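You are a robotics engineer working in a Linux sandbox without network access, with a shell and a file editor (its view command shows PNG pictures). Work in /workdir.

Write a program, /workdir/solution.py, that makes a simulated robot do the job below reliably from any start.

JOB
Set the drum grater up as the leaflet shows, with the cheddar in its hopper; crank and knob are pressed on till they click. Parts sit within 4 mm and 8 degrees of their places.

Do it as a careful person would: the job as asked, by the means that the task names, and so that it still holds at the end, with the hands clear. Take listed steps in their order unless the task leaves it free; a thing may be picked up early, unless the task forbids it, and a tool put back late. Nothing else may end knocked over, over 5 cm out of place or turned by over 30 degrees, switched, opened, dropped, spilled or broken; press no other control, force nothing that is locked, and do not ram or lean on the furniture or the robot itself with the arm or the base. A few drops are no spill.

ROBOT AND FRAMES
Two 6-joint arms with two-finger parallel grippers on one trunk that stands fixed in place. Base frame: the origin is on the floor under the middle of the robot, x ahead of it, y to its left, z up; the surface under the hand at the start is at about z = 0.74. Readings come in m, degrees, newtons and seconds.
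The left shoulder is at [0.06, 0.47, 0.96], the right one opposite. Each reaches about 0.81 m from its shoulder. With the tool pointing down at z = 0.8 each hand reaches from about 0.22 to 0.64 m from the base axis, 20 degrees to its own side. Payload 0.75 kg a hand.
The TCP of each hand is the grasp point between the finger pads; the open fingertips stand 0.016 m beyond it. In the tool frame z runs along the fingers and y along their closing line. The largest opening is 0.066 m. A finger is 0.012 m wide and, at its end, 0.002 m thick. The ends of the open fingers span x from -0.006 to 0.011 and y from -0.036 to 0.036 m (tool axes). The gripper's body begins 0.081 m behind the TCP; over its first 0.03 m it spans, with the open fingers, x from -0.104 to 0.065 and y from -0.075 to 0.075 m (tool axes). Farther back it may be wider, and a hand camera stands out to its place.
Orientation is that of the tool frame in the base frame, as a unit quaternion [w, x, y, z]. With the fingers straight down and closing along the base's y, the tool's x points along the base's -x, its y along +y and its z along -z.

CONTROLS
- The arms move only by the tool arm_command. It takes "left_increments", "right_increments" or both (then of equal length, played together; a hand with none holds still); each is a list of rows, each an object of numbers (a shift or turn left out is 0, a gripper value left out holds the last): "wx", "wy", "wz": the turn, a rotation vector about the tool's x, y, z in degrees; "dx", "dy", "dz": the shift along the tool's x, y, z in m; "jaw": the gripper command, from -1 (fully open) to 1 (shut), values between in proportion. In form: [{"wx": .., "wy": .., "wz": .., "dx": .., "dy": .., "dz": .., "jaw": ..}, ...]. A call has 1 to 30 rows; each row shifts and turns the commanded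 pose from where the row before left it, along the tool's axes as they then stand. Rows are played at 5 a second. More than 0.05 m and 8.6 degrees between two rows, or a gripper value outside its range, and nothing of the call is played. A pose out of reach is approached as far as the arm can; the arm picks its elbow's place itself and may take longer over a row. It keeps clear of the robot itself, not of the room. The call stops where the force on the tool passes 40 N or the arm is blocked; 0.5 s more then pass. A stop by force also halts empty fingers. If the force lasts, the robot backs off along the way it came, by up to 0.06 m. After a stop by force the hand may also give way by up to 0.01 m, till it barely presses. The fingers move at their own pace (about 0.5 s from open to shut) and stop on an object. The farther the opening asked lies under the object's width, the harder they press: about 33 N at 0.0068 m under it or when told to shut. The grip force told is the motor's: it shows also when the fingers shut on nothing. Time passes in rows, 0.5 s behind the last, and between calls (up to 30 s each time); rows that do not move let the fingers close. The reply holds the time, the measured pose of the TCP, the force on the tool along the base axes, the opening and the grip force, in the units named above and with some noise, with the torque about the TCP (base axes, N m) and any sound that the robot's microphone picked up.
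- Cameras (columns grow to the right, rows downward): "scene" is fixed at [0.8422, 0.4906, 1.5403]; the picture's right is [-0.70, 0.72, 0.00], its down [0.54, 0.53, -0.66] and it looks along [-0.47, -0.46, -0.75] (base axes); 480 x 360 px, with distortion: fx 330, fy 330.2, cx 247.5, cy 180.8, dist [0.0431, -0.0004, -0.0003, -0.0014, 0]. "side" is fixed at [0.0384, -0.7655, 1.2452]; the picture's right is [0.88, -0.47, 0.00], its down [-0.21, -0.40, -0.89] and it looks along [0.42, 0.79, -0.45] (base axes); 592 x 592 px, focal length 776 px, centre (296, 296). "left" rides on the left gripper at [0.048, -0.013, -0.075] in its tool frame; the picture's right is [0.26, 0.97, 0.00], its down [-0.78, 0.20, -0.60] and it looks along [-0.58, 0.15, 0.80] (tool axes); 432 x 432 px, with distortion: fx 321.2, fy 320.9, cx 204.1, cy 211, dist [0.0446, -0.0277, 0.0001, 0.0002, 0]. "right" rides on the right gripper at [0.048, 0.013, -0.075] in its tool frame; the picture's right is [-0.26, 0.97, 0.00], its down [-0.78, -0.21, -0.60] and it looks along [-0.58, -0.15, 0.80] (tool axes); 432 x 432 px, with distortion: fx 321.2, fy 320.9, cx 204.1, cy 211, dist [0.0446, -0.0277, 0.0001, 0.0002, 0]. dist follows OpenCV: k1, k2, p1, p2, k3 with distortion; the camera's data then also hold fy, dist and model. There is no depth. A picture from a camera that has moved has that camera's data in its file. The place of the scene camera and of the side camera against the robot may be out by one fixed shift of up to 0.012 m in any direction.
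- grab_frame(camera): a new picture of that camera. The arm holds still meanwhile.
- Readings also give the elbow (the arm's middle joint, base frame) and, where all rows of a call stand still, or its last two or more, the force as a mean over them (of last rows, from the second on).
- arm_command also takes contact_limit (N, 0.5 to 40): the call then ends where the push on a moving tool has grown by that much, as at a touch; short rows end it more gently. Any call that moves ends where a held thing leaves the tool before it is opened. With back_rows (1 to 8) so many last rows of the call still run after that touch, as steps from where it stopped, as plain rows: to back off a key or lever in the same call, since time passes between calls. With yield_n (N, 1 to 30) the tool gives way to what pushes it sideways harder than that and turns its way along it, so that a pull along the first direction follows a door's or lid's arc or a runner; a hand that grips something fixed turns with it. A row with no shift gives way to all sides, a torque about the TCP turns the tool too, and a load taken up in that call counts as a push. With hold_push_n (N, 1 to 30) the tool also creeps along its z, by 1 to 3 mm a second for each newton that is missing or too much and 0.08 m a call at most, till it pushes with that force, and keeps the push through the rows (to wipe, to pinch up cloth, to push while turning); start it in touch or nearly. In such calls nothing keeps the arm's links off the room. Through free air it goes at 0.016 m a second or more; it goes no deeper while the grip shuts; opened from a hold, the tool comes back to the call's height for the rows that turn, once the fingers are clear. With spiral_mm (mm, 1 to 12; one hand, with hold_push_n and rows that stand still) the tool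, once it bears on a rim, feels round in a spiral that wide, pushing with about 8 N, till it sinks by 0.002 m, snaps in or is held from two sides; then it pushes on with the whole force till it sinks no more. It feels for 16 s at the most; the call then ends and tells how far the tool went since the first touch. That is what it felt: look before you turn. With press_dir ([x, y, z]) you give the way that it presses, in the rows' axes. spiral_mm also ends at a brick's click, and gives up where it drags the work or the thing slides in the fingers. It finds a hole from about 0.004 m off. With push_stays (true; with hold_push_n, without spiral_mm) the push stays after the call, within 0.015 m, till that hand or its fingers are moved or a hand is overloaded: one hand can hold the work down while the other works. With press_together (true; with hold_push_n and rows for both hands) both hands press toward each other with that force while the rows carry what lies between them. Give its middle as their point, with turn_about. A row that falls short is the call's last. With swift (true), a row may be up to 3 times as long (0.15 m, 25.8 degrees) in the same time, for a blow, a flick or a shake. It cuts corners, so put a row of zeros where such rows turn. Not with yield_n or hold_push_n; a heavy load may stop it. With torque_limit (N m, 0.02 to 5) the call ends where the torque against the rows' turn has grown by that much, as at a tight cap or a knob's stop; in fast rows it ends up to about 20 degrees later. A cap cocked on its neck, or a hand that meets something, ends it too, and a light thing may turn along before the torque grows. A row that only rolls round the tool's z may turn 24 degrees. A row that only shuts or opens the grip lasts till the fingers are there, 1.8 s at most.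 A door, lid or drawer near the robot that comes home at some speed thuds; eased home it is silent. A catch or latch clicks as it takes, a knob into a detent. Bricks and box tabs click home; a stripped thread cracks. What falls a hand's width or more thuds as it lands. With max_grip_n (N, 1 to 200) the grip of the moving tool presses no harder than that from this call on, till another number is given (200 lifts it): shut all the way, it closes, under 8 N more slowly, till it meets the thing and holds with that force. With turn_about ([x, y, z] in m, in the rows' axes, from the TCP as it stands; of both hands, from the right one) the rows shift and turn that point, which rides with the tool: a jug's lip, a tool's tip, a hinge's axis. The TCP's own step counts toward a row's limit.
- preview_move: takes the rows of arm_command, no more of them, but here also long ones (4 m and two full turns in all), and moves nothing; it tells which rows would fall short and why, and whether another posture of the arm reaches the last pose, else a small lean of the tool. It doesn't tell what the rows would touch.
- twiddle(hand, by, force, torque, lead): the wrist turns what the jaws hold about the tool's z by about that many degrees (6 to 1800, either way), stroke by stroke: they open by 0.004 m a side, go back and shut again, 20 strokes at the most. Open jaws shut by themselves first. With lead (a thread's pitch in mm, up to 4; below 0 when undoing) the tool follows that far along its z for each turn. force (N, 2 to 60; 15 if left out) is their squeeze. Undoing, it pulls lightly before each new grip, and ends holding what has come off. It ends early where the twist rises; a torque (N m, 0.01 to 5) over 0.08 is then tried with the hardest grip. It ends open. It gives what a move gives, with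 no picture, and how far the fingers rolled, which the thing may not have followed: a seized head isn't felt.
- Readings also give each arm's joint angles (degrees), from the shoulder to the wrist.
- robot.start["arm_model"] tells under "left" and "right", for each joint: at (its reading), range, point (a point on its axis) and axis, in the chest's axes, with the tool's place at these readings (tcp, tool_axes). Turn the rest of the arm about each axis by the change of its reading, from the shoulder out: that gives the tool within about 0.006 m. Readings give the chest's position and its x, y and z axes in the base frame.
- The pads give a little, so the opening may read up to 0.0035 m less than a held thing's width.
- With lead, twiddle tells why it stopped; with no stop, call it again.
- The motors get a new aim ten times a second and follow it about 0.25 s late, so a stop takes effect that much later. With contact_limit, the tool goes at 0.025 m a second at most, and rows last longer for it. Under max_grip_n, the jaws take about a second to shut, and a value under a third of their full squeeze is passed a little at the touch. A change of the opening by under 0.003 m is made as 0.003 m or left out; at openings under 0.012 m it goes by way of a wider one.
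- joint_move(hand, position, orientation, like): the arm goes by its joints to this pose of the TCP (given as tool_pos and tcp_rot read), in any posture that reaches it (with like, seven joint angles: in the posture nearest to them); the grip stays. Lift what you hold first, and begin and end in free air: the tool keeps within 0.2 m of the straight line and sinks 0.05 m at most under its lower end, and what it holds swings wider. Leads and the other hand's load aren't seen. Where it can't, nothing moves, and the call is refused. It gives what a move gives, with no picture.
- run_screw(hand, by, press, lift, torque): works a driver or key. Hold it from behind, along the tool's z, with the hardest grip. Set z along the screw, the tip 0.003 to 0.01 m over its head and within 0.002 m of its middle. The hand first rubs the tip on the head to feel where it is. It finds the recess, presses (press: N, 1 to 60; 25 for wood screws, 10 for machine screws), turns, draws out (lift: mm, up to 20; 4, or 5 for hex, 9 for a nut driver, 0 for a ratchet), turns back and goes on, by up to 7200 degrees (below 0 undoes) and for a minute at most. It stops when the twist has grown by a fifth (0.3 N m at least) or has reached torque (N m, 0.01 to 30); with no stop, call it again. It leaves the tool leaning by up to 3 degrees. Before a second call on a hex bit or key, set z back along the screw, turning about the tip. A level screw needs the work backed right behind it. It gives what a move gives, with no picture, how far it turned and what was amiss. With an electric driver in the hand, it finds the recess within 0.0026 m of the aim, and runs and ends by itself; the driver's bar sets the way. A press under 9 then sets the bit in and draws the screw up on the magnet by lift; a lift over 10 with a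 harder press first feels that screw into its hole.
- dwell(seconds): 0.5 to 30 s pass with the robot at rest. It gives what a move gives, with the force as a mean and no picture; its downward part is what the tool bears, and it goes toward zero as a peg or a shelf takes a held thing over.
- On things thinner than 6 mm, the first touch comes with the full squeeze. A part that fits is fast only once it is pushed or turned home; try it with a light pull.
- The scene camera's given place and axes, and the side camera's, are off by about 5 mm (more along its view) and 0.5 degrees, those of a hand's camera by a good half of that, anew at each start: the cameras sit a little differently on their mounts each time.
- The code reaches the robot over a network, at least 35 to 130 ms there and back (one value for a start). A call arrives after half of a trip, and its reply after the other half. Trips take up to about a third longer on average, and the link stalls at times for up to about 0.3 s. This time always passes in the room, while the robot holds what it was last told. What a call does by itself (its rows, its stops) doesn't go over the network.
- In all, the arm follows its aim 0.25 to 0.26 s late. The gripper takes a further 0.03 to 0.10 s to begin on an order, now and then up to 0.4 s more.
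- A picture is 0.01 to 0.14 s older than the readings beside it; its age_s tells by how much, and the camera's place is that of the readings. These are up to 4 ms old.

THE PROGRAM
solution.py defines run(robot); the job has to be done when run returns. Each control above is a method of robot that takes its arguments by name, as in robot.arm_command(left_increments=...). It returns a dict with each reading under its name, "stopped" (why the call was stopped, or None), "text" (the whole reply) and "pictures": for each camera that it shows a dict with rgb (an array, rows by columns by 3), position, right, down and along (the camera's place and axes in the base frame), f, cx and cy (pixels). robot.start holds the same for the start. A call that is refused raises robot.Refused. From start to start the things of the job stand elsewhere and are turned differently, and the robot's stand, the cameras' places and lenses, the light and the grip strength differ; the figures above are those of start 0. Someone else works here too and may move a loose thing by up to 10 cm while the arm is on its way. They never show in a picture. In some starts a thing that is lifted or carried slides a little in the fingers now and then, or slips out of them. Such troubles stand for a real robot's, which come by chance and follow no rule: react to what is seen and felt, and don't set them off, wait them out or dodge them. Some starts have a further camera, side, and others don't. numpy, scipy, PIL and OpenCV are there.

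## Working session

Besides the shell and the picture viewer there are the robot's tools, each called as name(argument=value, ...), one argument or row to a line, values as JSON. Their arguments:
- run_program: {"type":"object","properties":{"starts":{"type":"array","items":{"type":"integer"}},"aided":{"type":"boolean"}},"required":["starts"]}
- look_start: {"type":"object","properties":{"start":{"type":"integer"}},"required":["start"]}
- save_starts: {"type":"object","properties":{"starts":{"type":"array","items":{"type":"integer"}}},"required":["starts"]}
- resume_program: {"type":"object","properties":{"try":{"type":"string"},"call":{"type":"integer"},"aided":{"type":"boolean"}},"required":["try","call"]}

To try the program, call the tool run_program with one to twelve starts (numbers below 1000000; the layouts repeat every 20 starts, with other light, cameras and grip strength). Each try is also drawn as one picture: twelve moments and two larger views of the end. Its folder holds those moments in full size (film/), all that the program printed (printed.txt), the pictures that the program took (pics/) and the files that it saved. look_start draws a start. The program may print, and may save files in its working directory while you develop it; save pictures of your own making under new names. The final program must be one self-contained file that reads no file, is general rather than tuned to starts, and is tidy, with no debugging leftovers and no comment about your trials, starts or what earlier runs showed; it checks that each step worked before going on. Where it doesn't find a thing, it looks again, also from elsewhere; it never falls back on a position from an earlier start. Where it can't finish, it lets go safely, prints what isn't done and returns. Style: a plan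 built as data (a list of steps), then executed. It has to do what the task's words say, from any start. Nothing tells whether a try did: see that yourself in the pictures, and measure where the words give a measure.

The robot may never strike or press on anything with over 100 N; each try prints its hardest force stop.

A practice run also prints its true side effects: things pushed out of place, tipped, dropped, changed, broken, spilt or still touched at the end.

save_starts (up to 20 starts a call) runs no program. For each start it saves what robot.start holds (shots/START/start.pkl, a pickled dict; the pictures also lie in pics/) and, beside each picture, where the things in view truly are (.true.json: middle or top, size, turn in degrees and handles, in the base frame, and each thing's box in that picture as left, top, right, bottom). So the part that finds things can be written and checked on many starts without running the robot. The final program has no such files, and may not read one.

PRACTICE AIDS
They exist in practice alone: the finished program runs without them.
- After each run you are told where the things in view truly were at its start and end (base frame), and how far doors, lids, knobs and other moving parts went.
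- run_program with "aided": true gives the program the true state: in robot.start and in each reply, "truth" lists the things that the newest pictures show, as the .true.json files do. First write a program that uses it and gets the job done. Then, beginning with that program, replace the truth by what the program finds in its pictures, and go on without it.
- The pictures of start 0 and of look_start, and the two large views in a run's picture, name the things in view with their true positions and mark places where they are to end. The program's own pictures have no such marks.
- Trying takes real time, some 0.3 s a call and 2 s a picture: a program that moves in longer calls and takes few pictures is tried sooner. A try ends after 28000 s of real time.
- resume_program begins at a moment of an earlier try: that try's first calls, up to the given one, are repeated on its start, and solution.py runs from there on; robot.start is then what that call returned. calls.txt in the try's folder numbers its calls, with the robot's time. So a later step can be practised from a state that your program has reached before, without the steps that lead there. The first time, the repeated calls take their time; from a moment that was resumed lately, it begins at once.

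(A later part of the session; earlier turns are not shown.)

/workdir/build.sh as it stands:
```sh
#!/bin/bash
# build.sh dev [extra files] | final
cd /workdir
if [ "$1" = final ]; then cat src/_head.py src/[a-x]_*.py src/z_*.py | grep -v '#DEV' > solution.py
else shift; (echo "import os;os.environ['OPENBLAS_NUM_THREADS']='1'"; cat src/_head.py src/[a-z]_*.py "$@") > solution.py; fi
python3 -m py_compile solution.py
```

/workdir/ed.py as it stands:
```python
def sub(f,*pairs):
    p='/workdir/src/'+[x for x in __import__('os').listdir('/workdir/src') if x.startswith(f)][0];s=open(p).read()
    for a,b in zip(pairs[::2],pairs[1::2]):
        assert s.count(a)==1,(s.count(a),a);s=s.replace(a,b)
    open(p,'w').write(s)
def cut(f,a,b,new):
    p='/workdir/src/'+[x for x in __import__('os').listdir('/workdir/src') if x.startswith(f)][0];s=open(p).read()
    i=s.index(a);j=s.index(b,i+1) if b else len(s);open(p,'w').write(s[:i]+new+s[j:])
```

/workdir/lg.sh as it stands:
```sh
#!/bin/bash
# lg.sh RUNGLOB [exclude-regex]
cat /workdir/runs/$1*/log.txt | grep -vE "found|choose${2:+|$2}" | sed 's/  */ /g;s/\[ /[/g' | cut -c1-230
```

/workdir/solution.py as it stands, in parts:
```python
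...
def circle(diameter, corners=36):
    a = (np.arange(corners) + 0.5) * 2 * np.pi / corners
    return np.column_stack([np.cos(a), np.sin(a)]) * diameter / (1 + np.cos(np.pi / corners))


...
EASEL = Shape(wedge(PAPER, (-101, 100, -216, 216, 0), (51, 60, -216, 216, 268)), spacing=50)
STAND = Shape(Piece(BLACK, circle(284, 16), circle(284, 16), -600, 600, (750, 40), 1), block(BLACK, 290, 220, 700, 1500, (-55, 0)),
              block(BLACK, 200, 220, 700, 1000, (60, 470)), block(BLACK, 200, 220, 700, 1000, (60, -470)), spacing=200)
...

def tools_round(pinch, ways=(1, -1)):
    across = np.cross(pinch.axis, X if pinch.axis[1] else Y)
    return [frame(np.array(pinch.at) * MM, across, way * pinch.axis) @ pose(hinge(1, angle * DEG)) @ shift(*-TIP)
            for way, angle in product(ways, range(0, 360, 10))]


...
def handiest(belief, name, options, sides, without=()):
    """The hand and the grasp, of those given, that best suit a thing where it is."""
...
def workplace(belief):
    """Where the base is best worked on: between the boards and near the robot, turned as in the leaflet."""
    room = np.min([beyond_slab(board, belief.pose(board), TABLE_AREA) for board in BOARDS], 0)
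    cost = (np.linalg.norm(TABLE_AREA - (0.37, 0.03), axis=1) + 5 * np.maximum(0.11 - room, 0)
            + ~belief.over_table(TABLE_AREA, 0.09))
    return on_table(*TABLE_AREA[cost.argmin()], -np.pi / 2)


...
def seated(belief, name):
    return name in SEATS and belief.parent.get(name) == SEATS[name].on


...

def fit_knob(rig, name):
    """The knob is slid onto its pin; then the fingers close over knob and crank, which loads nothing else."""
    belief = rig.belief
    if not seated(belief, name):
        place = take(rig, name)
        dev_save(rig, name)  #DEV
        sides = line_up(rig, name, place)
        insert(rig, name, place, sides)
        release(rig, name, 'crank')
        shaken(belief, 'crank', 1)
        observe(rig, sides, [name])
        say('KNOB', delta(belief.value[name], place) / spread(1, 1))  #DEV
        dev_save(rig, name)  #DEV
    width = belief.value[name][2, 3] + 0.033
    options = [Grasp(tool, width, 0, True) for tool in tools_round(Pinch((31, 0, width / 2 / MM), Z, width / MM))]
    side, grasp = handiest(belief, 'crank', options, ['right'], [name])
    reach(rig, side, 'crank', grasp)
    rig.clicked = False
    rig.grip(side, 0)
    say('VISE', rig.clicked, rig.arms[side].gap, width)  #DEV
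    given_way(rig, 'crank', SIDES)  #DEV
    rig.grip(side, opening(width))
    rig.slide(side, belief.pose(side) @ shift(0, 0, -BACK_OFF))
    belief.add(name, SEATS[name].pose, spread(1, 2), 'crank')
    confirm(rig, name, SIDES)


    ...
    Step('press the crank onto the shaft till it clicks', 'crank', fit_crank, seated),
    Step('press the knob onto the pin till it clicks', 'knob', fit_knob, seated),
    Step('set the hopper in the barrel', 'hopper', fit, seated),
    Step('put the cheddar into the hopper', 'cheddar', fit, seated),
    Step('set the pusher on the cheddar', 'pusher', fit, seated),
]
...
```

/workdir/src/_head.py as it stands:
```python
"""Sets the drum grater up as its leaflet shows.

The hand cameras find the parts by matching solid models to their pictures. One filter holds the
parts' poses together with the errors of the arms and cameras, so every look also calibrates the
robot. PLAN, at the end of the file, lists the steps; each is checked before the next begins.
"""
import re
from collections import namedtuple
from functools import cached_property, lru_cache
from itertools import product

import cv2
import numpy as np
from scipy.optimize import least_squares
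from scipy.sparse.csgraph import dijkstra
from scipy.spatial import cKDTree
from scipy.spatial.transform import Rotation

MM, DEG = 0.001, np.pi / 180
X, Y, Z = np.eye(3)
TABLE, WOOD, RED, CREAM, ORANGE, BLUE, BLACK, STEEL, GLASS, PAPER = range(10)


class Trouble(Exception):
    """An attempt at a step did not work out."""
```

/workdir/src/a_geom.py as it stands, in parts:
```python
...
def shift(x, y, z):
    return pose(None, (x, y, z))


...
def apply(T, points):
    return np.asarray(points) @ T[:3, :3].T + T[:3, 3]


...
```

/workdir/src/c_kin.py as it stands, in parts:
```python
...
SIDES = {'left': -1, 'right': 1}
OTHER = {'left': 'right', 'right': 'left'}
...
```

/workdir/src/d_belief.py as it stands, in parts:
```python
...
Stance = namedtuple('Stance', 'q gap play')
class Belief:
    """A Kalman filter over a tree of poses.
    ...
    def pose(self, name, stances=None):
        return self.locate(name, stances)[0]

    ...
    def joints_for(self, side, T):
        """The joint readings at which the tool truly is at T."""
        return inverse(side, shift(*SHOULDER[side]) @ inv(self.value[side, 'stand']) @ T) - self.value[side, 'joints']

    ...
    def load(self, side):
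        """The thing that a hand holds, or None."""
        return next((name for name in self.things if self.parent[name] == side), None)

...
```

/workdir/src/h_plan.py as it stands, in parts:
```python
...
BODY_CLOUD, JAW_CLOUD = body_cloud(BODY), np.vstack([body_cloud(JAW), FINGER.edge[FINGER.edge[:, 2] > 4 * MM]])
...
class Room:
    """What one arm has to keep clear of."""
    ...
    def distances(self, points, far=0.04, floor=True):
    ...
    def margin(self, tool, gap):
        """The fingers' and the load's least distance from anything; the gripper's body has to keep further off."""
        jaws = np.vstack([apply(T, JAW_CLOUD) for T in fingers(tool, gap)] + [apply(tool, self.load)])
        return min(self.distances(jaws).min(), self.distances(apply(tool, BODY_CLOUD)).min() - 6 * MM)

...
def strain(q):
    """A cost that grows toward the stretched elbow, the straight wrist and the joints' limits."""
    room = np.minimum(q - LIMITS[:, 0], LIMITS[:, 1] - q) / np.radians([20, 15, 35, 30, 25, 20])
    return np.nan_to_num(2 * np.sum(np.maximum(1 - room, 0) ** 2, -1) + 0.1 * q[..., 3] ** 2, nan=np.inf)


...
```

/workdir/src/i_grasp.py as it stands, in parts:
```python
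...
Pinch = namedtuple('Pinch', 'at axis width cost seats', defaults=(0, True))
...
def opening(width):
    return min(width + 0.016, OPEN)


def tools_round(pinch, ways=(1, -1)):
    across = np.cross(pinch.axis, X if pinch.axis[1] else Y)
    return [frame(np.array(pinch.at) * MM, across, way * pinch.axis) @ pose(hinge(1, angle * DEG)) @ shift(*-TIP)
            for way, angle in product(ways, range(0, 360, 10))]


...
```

resume_program(
  try="019_start15",
  call=256,
  aided=true,
)

```text
start 15: the program ran to its end; ended at 758 s after 112 calls; force stops 0; side effects: none; picture: runs/021_start15/film.png
truly, at the start (base frame, m): grater base middle [0.492, 0.047, 0.757], turned -74.0 degrees; grater post middle [0.433, -0.193, 0.791], turned -165.0 degrees; grater barrel middle [0.38, 0.258, 0.798], turned 102.0 degrees; grating drum middle [0.394, 0.38, 0.779], turned 82.0 degrees; grater hopper middle [0.523, -0.297, 0.778], turned 165.0 degrees; cheddar block middle [0.428, -0.26, 0.773], turned -178.0 degrees; grater pusher middle [0.448, -0.321, 0.782], turned 93.0 degrees; small blue bowl middle [0.567, 0.441, 0.775], turned 171.0 degrees; grater crank middle [0.371, -0.145, 0.764], turned 5.0 degrees; grater knob middle [0.365, -0.227, 0.764], turned 5.0 degrees; prep board middle [0.432, -0.23, 0.746], turned -85.0 degrees; prep board middle [0.445, 0.325, 0.75], turned -98.0 degrees; grater leaflet middle [0.725, 0.108, 0.873], turned -87.0 degrees
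truly, at the end (base frame, m): grater base middle [0.371, 0.031, 0.757], turned -94.0 degrees; grater post middle [0.368, -0.009, 0.791], turned -94.0 degrees; grater barrel middle [0.369, -0.013, 0.86], turned -94.0 degrees; grating drum middle [0.369, -0.011, 0.863], turned 176.0 degrees; grater hopper middle [0.369, -0.009, 0.922], turned -4.0 degrees; cheddar block middle [0.37, -0.007, 0.909], turned -5.0 degrees; grater pusher middle [0.369, -0.008, 0.96], turned -4.0 degrees; small blue bowl middle [0.374, 0.068, 0.775], turned 138.0 degrees; grater crank middle [0.363, -0.067, 0.832], turned 177.0 degrees; grater knob middle [0.359, -0.081, 0.801], turned -3.0 degrees; prep board middle [0.432, -0.23, 0.746], turned -85.0 degrees; prep board middle [0.445, 0.325, 0.75], turned -98.0 degrees; grater leaflet middle [0.725, 0.108, 0.873], turned -87.0 degrees
Trouble: there is no way to get at the crank
```

```bash
cd /workdir && ./lg.sh 021 'bearings|track|steer'
```

```text
== state knob call 256 t 532.5 cpu 1 wall 53
 examine 260 knob True knob[-0.1 -0.7 -0.6] tilt 89.2/90
plan knob [(0), (1)] right [(1.71), (2.1)] tool [-0.1 -0.02 -0.99] [0.85 -0.07 -0.53] 0.024
 observe 262 ['right'] lost [] crank[-0.1 0.2 0.7] tilt 90.1/90 knob[-0.1 -0. -2.8] tilt 89.5/90
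 gripped knob 0.0226 0.024
 observe 268 ['right'] lost [] crank[-0.1 0.2 0.7] tilt 90.1/90 knob[-0.7 -0. -0.9] tilt 89.2/90
plan knob [(0), (1)] right [(0.0), (2.02)] tool [-0.1 -0.02 -0.99] [0.84 -0.06 -0.54] 0.0226
== state knob call 268 t 559.5 cpu 4 wall 76
 observe 272 ['left', 'right'] lost [] crank[0.3 1.1 0.6] tilt 90.3/90 knob[0.1 -0.4 -0.3] tilt 90.1/90
 observe 275 ['left', 'right'] lost [] crank[0.2 0.9 0.6] tilt 90.2/90 knob[-0.5 0.4 -0.1] tilt 90.3/90
 advance knob 0.002 [-1.74 -0.21 -1.5 0.15 0.05 0.32] [-1.8 -12.1 5.5]
 given way [0.13 1.77 0.91 -0.83 1.07 0.36]
 advance knob 0.002 [-0.5 -0.06 -1.68 0.16 0.12 0.36] [-2.7 -12.9 4.3]
 given way [-0.31 0.28 0.14 -0.11 1.83 0.45]
 observe 286 ['left', 'right'] lost [] crank[0.4 0.3 0.2] tilt 90.3/90 knob[0.6 -0.4 -0.4] tilt 92.5/93
KNOB [-0.02 0.08 3.35 -0.05 2.19 0.21]
== state knob call 286 t 588.1 cpu 9 wall 111
TROUBLE 286 there is no way to get at the crank
== state hopper call 289 t 595.3 cpu 9 wall 114
 examine 293 hopper True hopper[0.1 0.4 0.1] tilt 0.2/0
plan hopper [(0), (1)] right [(1.5), (1.51)] tool [-0.05 -0.16 -0.99] [0.01 0.17 -0.98] 0.046
 observe 295 ['right'] lost [] barrel[-0.9 0.3 0.3] tilt 0.1/0 hopper[0.1 0.4 0.1] tilt 0.2/0
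 gripped hopper 0.045 0.046
 observe 300 ['right'] lost [] barrel[-0.9 0.3 0.3] tilt 0.1/0 hopper[-0.3 -0. 0.6] tilt 0.9/0
plan hopper [(0), (1)] right [(0.0), (1.5)] tool [-0.05 -0.16 -0.99] [0.02 0.19 -0.98] 0.045
== state hopper call 300 t 618.7 cpu 12 wall 132
 observe 306 ['left', 'right'] lost [] barrel[-1.2 0.4 0.6] tilt 0.1/0 hopper[-0.9 0.6 0. ] tilt 0.8/0
 observe 309 ['left', 'right'] lost [] barrel[-1.3 0.3 0.6] tilt 0.1/0 hopper[-0.8 0.2 0.3] tilt 0.3/0
 advance hopper 0.002 [-0.3 0.07 -3.32 0.23 -0.09 0.17] [-6.7 -10.2 0.9]
 advance hopper 0.002 [0.28 0.86 -0.22 0.13 -0.03 -0.26] [-12.6 -17.3 -2. ]
 observe 316 ['left', 'right'] lost [] barrel[-0.3 0.5 0.6] tilt 0.1/0 hopper[-0.3 0.9 0.7] tilt 0.6/0
FIT hopper [] [0.84 0.59] [-0.71 0.82 0.15 0.49 0.31 0.1 ]
== state cheddar call 316 t 651.6 cpu 16 wall 166
 examine 320 cheddar True cheddar[-0.6 -0.5 -0.2] tilt 0.3/0
plan cheddar [(0), (1)] right [(1.51), (1.69)] tool [0.01 -0.34 -0.94] [0.03 0.35 -0.94] 0.0316
 observe 322 ['right'] lost [] hopper[-0.4 0.9 0.7] tilt 0.4/0 cheddar[-0.9 -0.6 -0.1] tilt 1.3/0
 gripped cheddar 0.031 0.0316
 observe 327 ['right'] lost [] hopper[-0.4 0.8 0.7] tilt 0.4/0 cheddar[-0.4 0.2 -0.7] tilt 2.1/0
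plan cheddar [(0), (1)] right [(0.0), (1.59)] tool [-0. -0.36 -0.93] [0.03 0.39 -0.92] 0.031
== state cheddar call 327 t 677.7 cpu 19 wall 191
 observe 332 ['left', 'right'] lost [] hopper[-0.1 0.6 0.6] tilt 0.2/0 cheddar[-1. -0.4 0.7] tilt 0.5/2
 observe 335 ['left', 'right'] lost [] hopper[-0.1 0.5 0.6] tilt 0.2/0 cheddar[-0.3 -0.7 0.4] tilt 0.1/2
 advance cheddar 0.002 [1.08 0.18 -3.16 0.09 -0.26 -0.16] [2.4 1.4 5.4]
 advance cheddar 0.002 [1. 0.62 -2.23 0.17 -0.26 -0.07] [1.7 1.8 5.1]
 observe 342 ['left', 'right'] lost [] hopper[0.1 0.7 0.8] tilt 0.3/0 cheddar[-0.2 -0.2 0.7] tilt 1.4/2
FIT cheddar [] [1.09 1.47] [-0.79 0.11 -0.08 1.31 -0.63 0.19]
== state pusher call 342 t 705.0 cpu 23 wall 232
 examine 346 pusher True pusher[-0.3 -1.3 0. ] tilt 0.1/0
plan pusher [(0), (1)] right [(1.65), (1.66)] tool [-0.34 -0.02 -0.94] [0.03 0.35 -0.94] 0.022
 observe 348 ['right'] lost [] hopper[0.1 0.7 0.8] tilt 0.3/0 pusher[0.1 -1. 0.4] tilt 0.0/0
 gripped pusher 0.0205 0.022
 observe 353 ['right'] lost [] hopper[0.1 0.7 0.8] tilt 0.3/0 pusher[0.2 -0.2 0. ] tilt 0.1/0
plan pusher [(0), (1)] right [(0.0), (1.51)] tool [-0.34 -0.02 -0.94] [0.03 0.35 -0.94] 0.0205
== state pusher call 353 t 728.8 cpu 26 wall 256
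 observe 358 ['left', 'right'] lost [] hopper[-0.3 0.9 0.7] tilt 0.3/0 pusher[-0.2 0.1 1.5] tilt 0.5/0
 observe 361 ['left', 'right'] lost [] hopper[-0.4 0.9 0.7] tilt 0.2/0 pusher[-0.6 -0.2 1.6] tilt 0.6/0
 advance pusher 0.002 [-0.92 0.4 -4.04 0.07 0.15 0. ] [-3.4 -6.3 -0.2]
 advance pusher 0.002 [0.54 2.19 -0.99 0.64 -0.3 0.09] [9. 11.5 13.9]
 observe 368 ['left', 'right'] lost [] hopper[-0.2 0.2 0.6] tilt 0.5/0 pusher[-0.8 0.2 1.4] tilt 1.3/1
FIT pusher [] [1.64 1.46] [-0.88 -0.01 0.82 1.26 -0.72 0.14]
== state end call 368 t 757.8 cpu 30 wall 299
```

```bash
cd /workdir && cat >> dev.py <<'E'

def loadstate(f):
    d,tag,bd,a,r=pickle.load(open(glob.glob(f)[0],'rb'));b=Belief();b.__dict__.update(bd);b.stances={h:Stance(*s) for h,s in b.stances.items()};DEV.update(d);return b
E
cat > t21.py <<'E'
from dev import *
b=loadstate('runs/021*/state_286.pk');width=b.value['knob'][2,3]+.033
for side in SIDES:
  room=Room(b,side,('crank','knob',OTHER[side]))
  for tool in tools_round(Pinch((31,0,width/2/MM),Z,width/MM)):
    Ts=np.array([b.pose('crank')@tool@shift(0,0,-k) for k in (0,.02,.045)]);c=strain(b.joints_for(side,Ts)).max()
    if c<9 and Ts[0,2,2]<0.1:
        print(side,Ts[0,:3,2],Ts[0,:3,0],round(c,2),np.array([room.margin(T,opening(width)) for T in Ts])*1000,'body',round(room.distances(apply(Ts[0],BODY_CLOUD)).min()*1000),np.degrees(b.joints_for(side,Ts[0])))
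E
python3 t21.py
```

```text
left [ 0.28 -0.01 -0.96] [ 0.96 -0.07  0.28] 3.15 [-7.55 -1.64 -1.7 ] body -2 [  65.95   64.93   30.54  -15.     78.7  -116.27]
left [ 0.44 -0.02 -0.9 ] [ 0.89 -0.06  0.44] 1.06 [-6.89 -1.58 -1.37] body -1 [  68.96   59.42   44.22  -26.09   68.44 -107.41]
left [ 0.59 -0.04 -0.81] [ 0.8  -0.06  0.59] 0.51 [-5.36 -1.35  2.77] body 1 [ 71.84  57.42  52.15 -38.77  62.92 -96.63]
left [ 0.72 -0.04 -0.69] [ 0.69 -0.05  0.72] 0.47 [-1.15  4.2   3.68] body 6 [ 74.47  57.5   57.11 -52.19  61.1  -84.97]
left [ 0.83 -0.05 -0.56] [ 0.55 -0.04  0.83] 0.73 [-16.06 -26.93 -31.77] body -10 [ 76.71  59.24  59.76 -65.13  62.5  -73.93]
left [ 0.91 -0.06 -0.4 ] [ 0.4  -0.03  0.92] 1.33 [-26.9  -41.44 -58.68] body -21 [ 78.46  62.39  60.35 -76.66  66.37 -64.74]
left [ 0.91 -0.06 -0.4 ] [-0.4   0.03 -0.92] 1.2 [ 0.44 -2.22 -8.29] body 6 [ 78.18  61.71  60.39 -76.5   66.29 114.52]
left [ 0.83 -0.05 -0.56] [-0.55  0.04 -0.83] 0.67 [1.75 6.82 8.45] body 18 [ 76.33  58.8   59.43 -64.86  62.52 105.12]
left [ 0.72 -0.04 -0.69] [-0.69  0.05 -0.72] 0.46 [-1.09  2.38  5.74] body 14 [ 74.01  57.35  56.37 -51.84  61.32  93.93]
left [ 0.59 -0.04 -0.81] [-0.8   0.06 -0.59] 0.57 [-1.48 -1.39  0.73] body 7 [ 71.32  57.61  50.94 -38.4   63.42  82.22]
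left [ 0.44 -0.02 -0.9 ] [-0.89  0.06 -0.44] 1.27 [-6.69 -2.22 -1.44] body -1 [ 68.4   60.09  42.28 -25.8   69.34  71.47]
right [-0.55  0.04 -0.83] [ 0.83 -0.05 -0.56] 1.29 [-6.99 -2.72 -1.42] body -1 [  42.92   56.23   52.73   25.26   93.81 -137.57]
right [-0.4   0.03 -0.92] [ 0.91 -0.06 -0.4 ] 0.04 [-8.5  -1.49 -2.5 ] body -2 [  45.43   49.32   62.85   19.21   82.74 -136.46]
right [-0.24  0.02 -0.97] [ 0.97 -0.06 -0.24] 0.0 [-7.06 -1.49 -1.83] body -1 [  48.36   43.63   71.51   12.67   72.23 -133.12]
right [-0.06  0.01 -1.  ] [ 1.   -0.07 -0.07] 0.0 [-7.15 -2.74 -1.99] body -1 [  51.69   39.1    79.05    4.85   62.49 -127.31]
right [ 0.11 -0.   -0.99] [ 0.99 -0.07  0.11] 0.0 [-6.93 -1.91 -1.83] body -1 [  55.35   35.79   85.58   -5.12   53.99 -118.48]
right [ 0.28 -0.01 -0.96] [ 0.96 -0.07  0.28] 0.01 [-7.55 -1.64 -1.7 ] body -2 [  59.22   33.78   91.11  -17.95   47.55 -106.1 ]
right [ 0.44 -0.02 -0.9 ] [ 0.89 -0.06  0.44] 0.03 [-6.89 -1.58 -1.37] body -1 [ 63.16  33.18  95.59 -33.48  44.17 -90.49]
right [ 0.59 -0.04 -0.81] [ 0.8  -0.06  0.59] 0.08 [-5.36 -1.35  2.77] body 1 [ 66.98  34.02  98.95 -49.81  44.57 -73.68]
right [ 0.72 -0.04 -0.69] [ 0.69 -0.05  0.72] 0.13 [-1.15  4.2   3.68] body 6 [ 70.49  36.27 101.1  -64.26  48.57 -58.48]
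right [ 0.83 -0.05 -0.56] [ 0.55 -0.04  0.83] 0.17 [-16.06 -26.93 -31.77] body -10 [ 73.48  39.81 102.   -75.46  55.2  -46.45]
right [ 0.91 -0.06 -0.4 ] [ 0.4  -0.03  0.92] 0.21 [-26.9  -41.44 -58.68] body -21 [ 75.82  44.43 101.61 -83.65  63.42 -37.6 ]
right [ 0.97 -0.06 -0.24] [ 0.24 -0.02  0.97] 0.25 [-40.36 -50.7  -62.39] body -34 [ 77.38  49.9   99.95 -89.72  72.43 -31.34]
right [ 1.   -0.07 -0.07] [ 0.06 -0.01  1.  ] 0.49 [-62.4  -80.29 -99.61] body -56 [ 78.09  55.94  97.06 -94.6   81.76 -27.13]
right [ 1.   -0.07 -0.07] [-0.06  0.01 -1.  ] 0.43 [-59.35 -77.25 -94.43] body -53 [ 78.03  54.79  97.69 -94.59  81.68 152.34]
right [ 0.97 -0.06 -0.24] [-0.24  0.02 -0.97] 0.25 [-34.46 -44.81 -50.46] body -28 [ 77.16  48.84 100.35 -89.72  72.31 147.97]
right [ 0.91 -0.06 -0.4 ] [-0.4   0.03 -0.92] 0.21 [ 0.44 -2.22 -8.29] body 6 [ 75.44  43.5  101.78 -83.59  63.28 141.54]
right [ 0.83 -0.05 -0.56] [-0.55  0.04 -0.83] 0.17 [1.75 6.82 8.45] body 18 [ 72.97  39.06 101.93 -75.28  55.09 132.5 ]
right [ 0.72 -0.04 -0.69] [-0.69  0.05 -0.72] 0.12 [-1.09  2.38  5.74] body 14 [ 69.87  35.75 100.8  -63.93  48.54 120.31]
right [ 0.59 -0.04 -0.81] [-0.8   0.06 -0.59] 0.07 [-1.48 -1.39  0.73] body 7 [ 66.29  33.76  98.41 -49.37  44.69 105.01]
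right [ 0.44 -0.02 -0.9 ] [-0.89  0.06 -0.44] 0.03 [-6.69 -2.22 -1.44] body -1 [ 62.44  33.19  94.84 -33.06  44.47  88.26]
right [ 0.28 -0.01 -0.96] [-0.96  0.07 -0.28] 0.01 [-7.24 -1.49 -1.45] body -1 [ 58.49  34.05  90.17 -17.68  48.    72.86]
right [ 0.11 -0.   -0.99] [-0.99  0.07 -0.11] 0.0 [-7.58 -2.73 -1.83] body -2 [54.65 36.3  84.45 -5.02 54.54 60.72]
right [-0.06  0.01 -1.  ] [-1.    0.07  0.07] 0.0 [-6.85 -2.5  -1.72] body -1 [51.04 39.85 77.73  4.81 63.09 52.1 ]
right [-0.24  0.02 -0.97] [-0.97  0.06  0.24] 0.0 [-6.86 -2.67 -1.8 ] body -1 [47.78 44.6  69.99 12.54 72.87 46.46]
right [-0.4   0.03 -0.92] [-0.91  0.06  0.4 ] 0.08 [-6.91 -1.49 -2.01] body -1 [44.93 50.51 61.1  19.04 83.43 43.28]
right [-0.55  0.04 -0.83] [-0.83  0.05  0.56] 1.82 [-6.91 -2.06 -1.36] body -1 [42.5  57.67 50.63 25.11 94.57 42.34]
```

```bash
cd /workdir && python3 - <<'E'
from ed import *
sub('h_',"circle(284, 16), circle(284, 16)","circle(260, 16), circle(260, 16)")
sub('i_',"def tools_round(pinch, ways=(1, -1)):","def tools_round(pinch, ways=(1, -1), step=10):","range(0, 360, 10))]","range(0, 360, step))]","(0.37, 0.03)","(0.385, 0.03)")
sub('k_',"Z, width / MM))]","Z, width / MM), step=3)]","handiest(belief, 'crank', options, ['right'], [name])","handiest(belief, 'crank', options, ['right'], [name, 'left'])")
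sub('z_',"fit_knob, seated)","fit_knob, pressed_on)")
sub('k_',"def fit_knob(","def pressed_on(belief, name):\n    return seated(belief, name) and belief.value[name][2, 3] < 0.0115\n\n\ndef fit_knob(")
E
./build.sh dev; echo /workdir/runs/021_start15/state_286.pk > resume.txt;  sed -i "s/^    Step('set the hopper/#&/;s/^    Step('put the ched/#&/;s/^    Step('set the pusher/#&/" solution.py
```

```text
(no output)
```

resume_program(
  try="021_start15",
  call=286,
  aided=true,
)

```text
start 15: the program ran to its end; ended at 614 s after 12 calls; force stops 0; side effects: none; picture: runs/022_start15/film.png
truly, at the start (base frame, m): grater base middle [0.492, 0.047, 0.757], turned -74.0 degrees; grater post middle [0.433, -0.193, 0.791], turned -165.0 degrees; grater barrel middle [0.38, 0.258, 0.798], turned 102.0 degrees; grating drum middle [0.394, 0.38, 0.779], turned 82.0 degrees; grater hopper middle [0.523, -0.297, 0.778], turned 165.0 degrees; cheddar block middle [0.428, -0.26, 0.773], turned -178.0 degrees; grater pusher middle [0.448, -0.321, 0.782], turned 93.0 degrees; small blue bowl middle [0.567, 0.441, 0.775], turned 171.0 degrees; grater crank middle [0.371, -0.145, 0.764], turned 5.0 degrees; grater knob middle [0.365, -0.227, 0.764], turned 5.0 degrees; prep board middle [0.432, -0.23, 0.746], turned -85.0 degrees; prep board middle [0.445, 0.325, 0.75], turned -98.0 degrees; grater leaflet middle [0.725, 0.108, 0.873], turned -87.0 degrees
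truly, at the end (base frame, m): grater base middle [0.371, 0.03, 0.757], turned -94.0 degrees; grater post middle [0.368, -0.009, 0.791], turned -94.0 degrees; grater barrel middle [0.369, -0.013, 0.86], turned -94.0 degrees; grating drum middle [0.369, -0.013, 0.863], turned 176.0 degrees; grater hopper middle [0.523, -0.297, 0.778], turned 165.0 degrees; cheddar block middle [0.429, -0.26, 0.773], turned -178.0 degrees; grater pusher middle [0.448, -0.321, 0.782], turned 93.0 degrees; small blue bowl middle [0.374, 0.068, 0.775], turned 138.0 degrees; grater crank middle [0.363, -0.069, 0.832], turned 176.0 degrees; grater knob middle [0.361, -0.08, 0.801], turned -4.0 degrees; prep board middle [0.432, -0.23, 0.746], turned -85.0 degrees; prep board middle [0.445, 0.325, 0.75], turned -98.0 degrees; grater leaflet middle [0.725, 0.108, 0.873], turned -87.0 degrees
```

```bash
cd /workdir && ./lg.sh 022 'bearings'
```

```text
== state knob call 286 t 588.1 cpu 1 wall 40
handiest crank ((1.6246831667001174), 'right') [0.8 -0.05 -0.6 ]
 observe 289 ['right'] lost [] 
 steer [-0.07 0.69 0.79 -0.1 -0.19 0.21]
 !! 292 None heard: snap
VISE True 0.0418 0.04634846257790386
 given way [-1.37 -2.37 1.2 0.99 1.79 3.4 ]
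 track knob 0.90/27 rival 0.91 [0.62 0.82] [1.77 -0.76 -0.57 0.64 -1.27 1.25] [1.13 6.25]
 observe 298 ['left', 'right'] lost [] crank[-0.3 0.6 0.9] tilt 89.8/90 knob[2. -1.4 -0.1] tilt 89.8/90
FIT knob [] [3.64 0.88] [0.91 3.6 1.11 0.87 0.01 -0.07]
== state end call 298 t 613.2 cpu 3 wall 61
```

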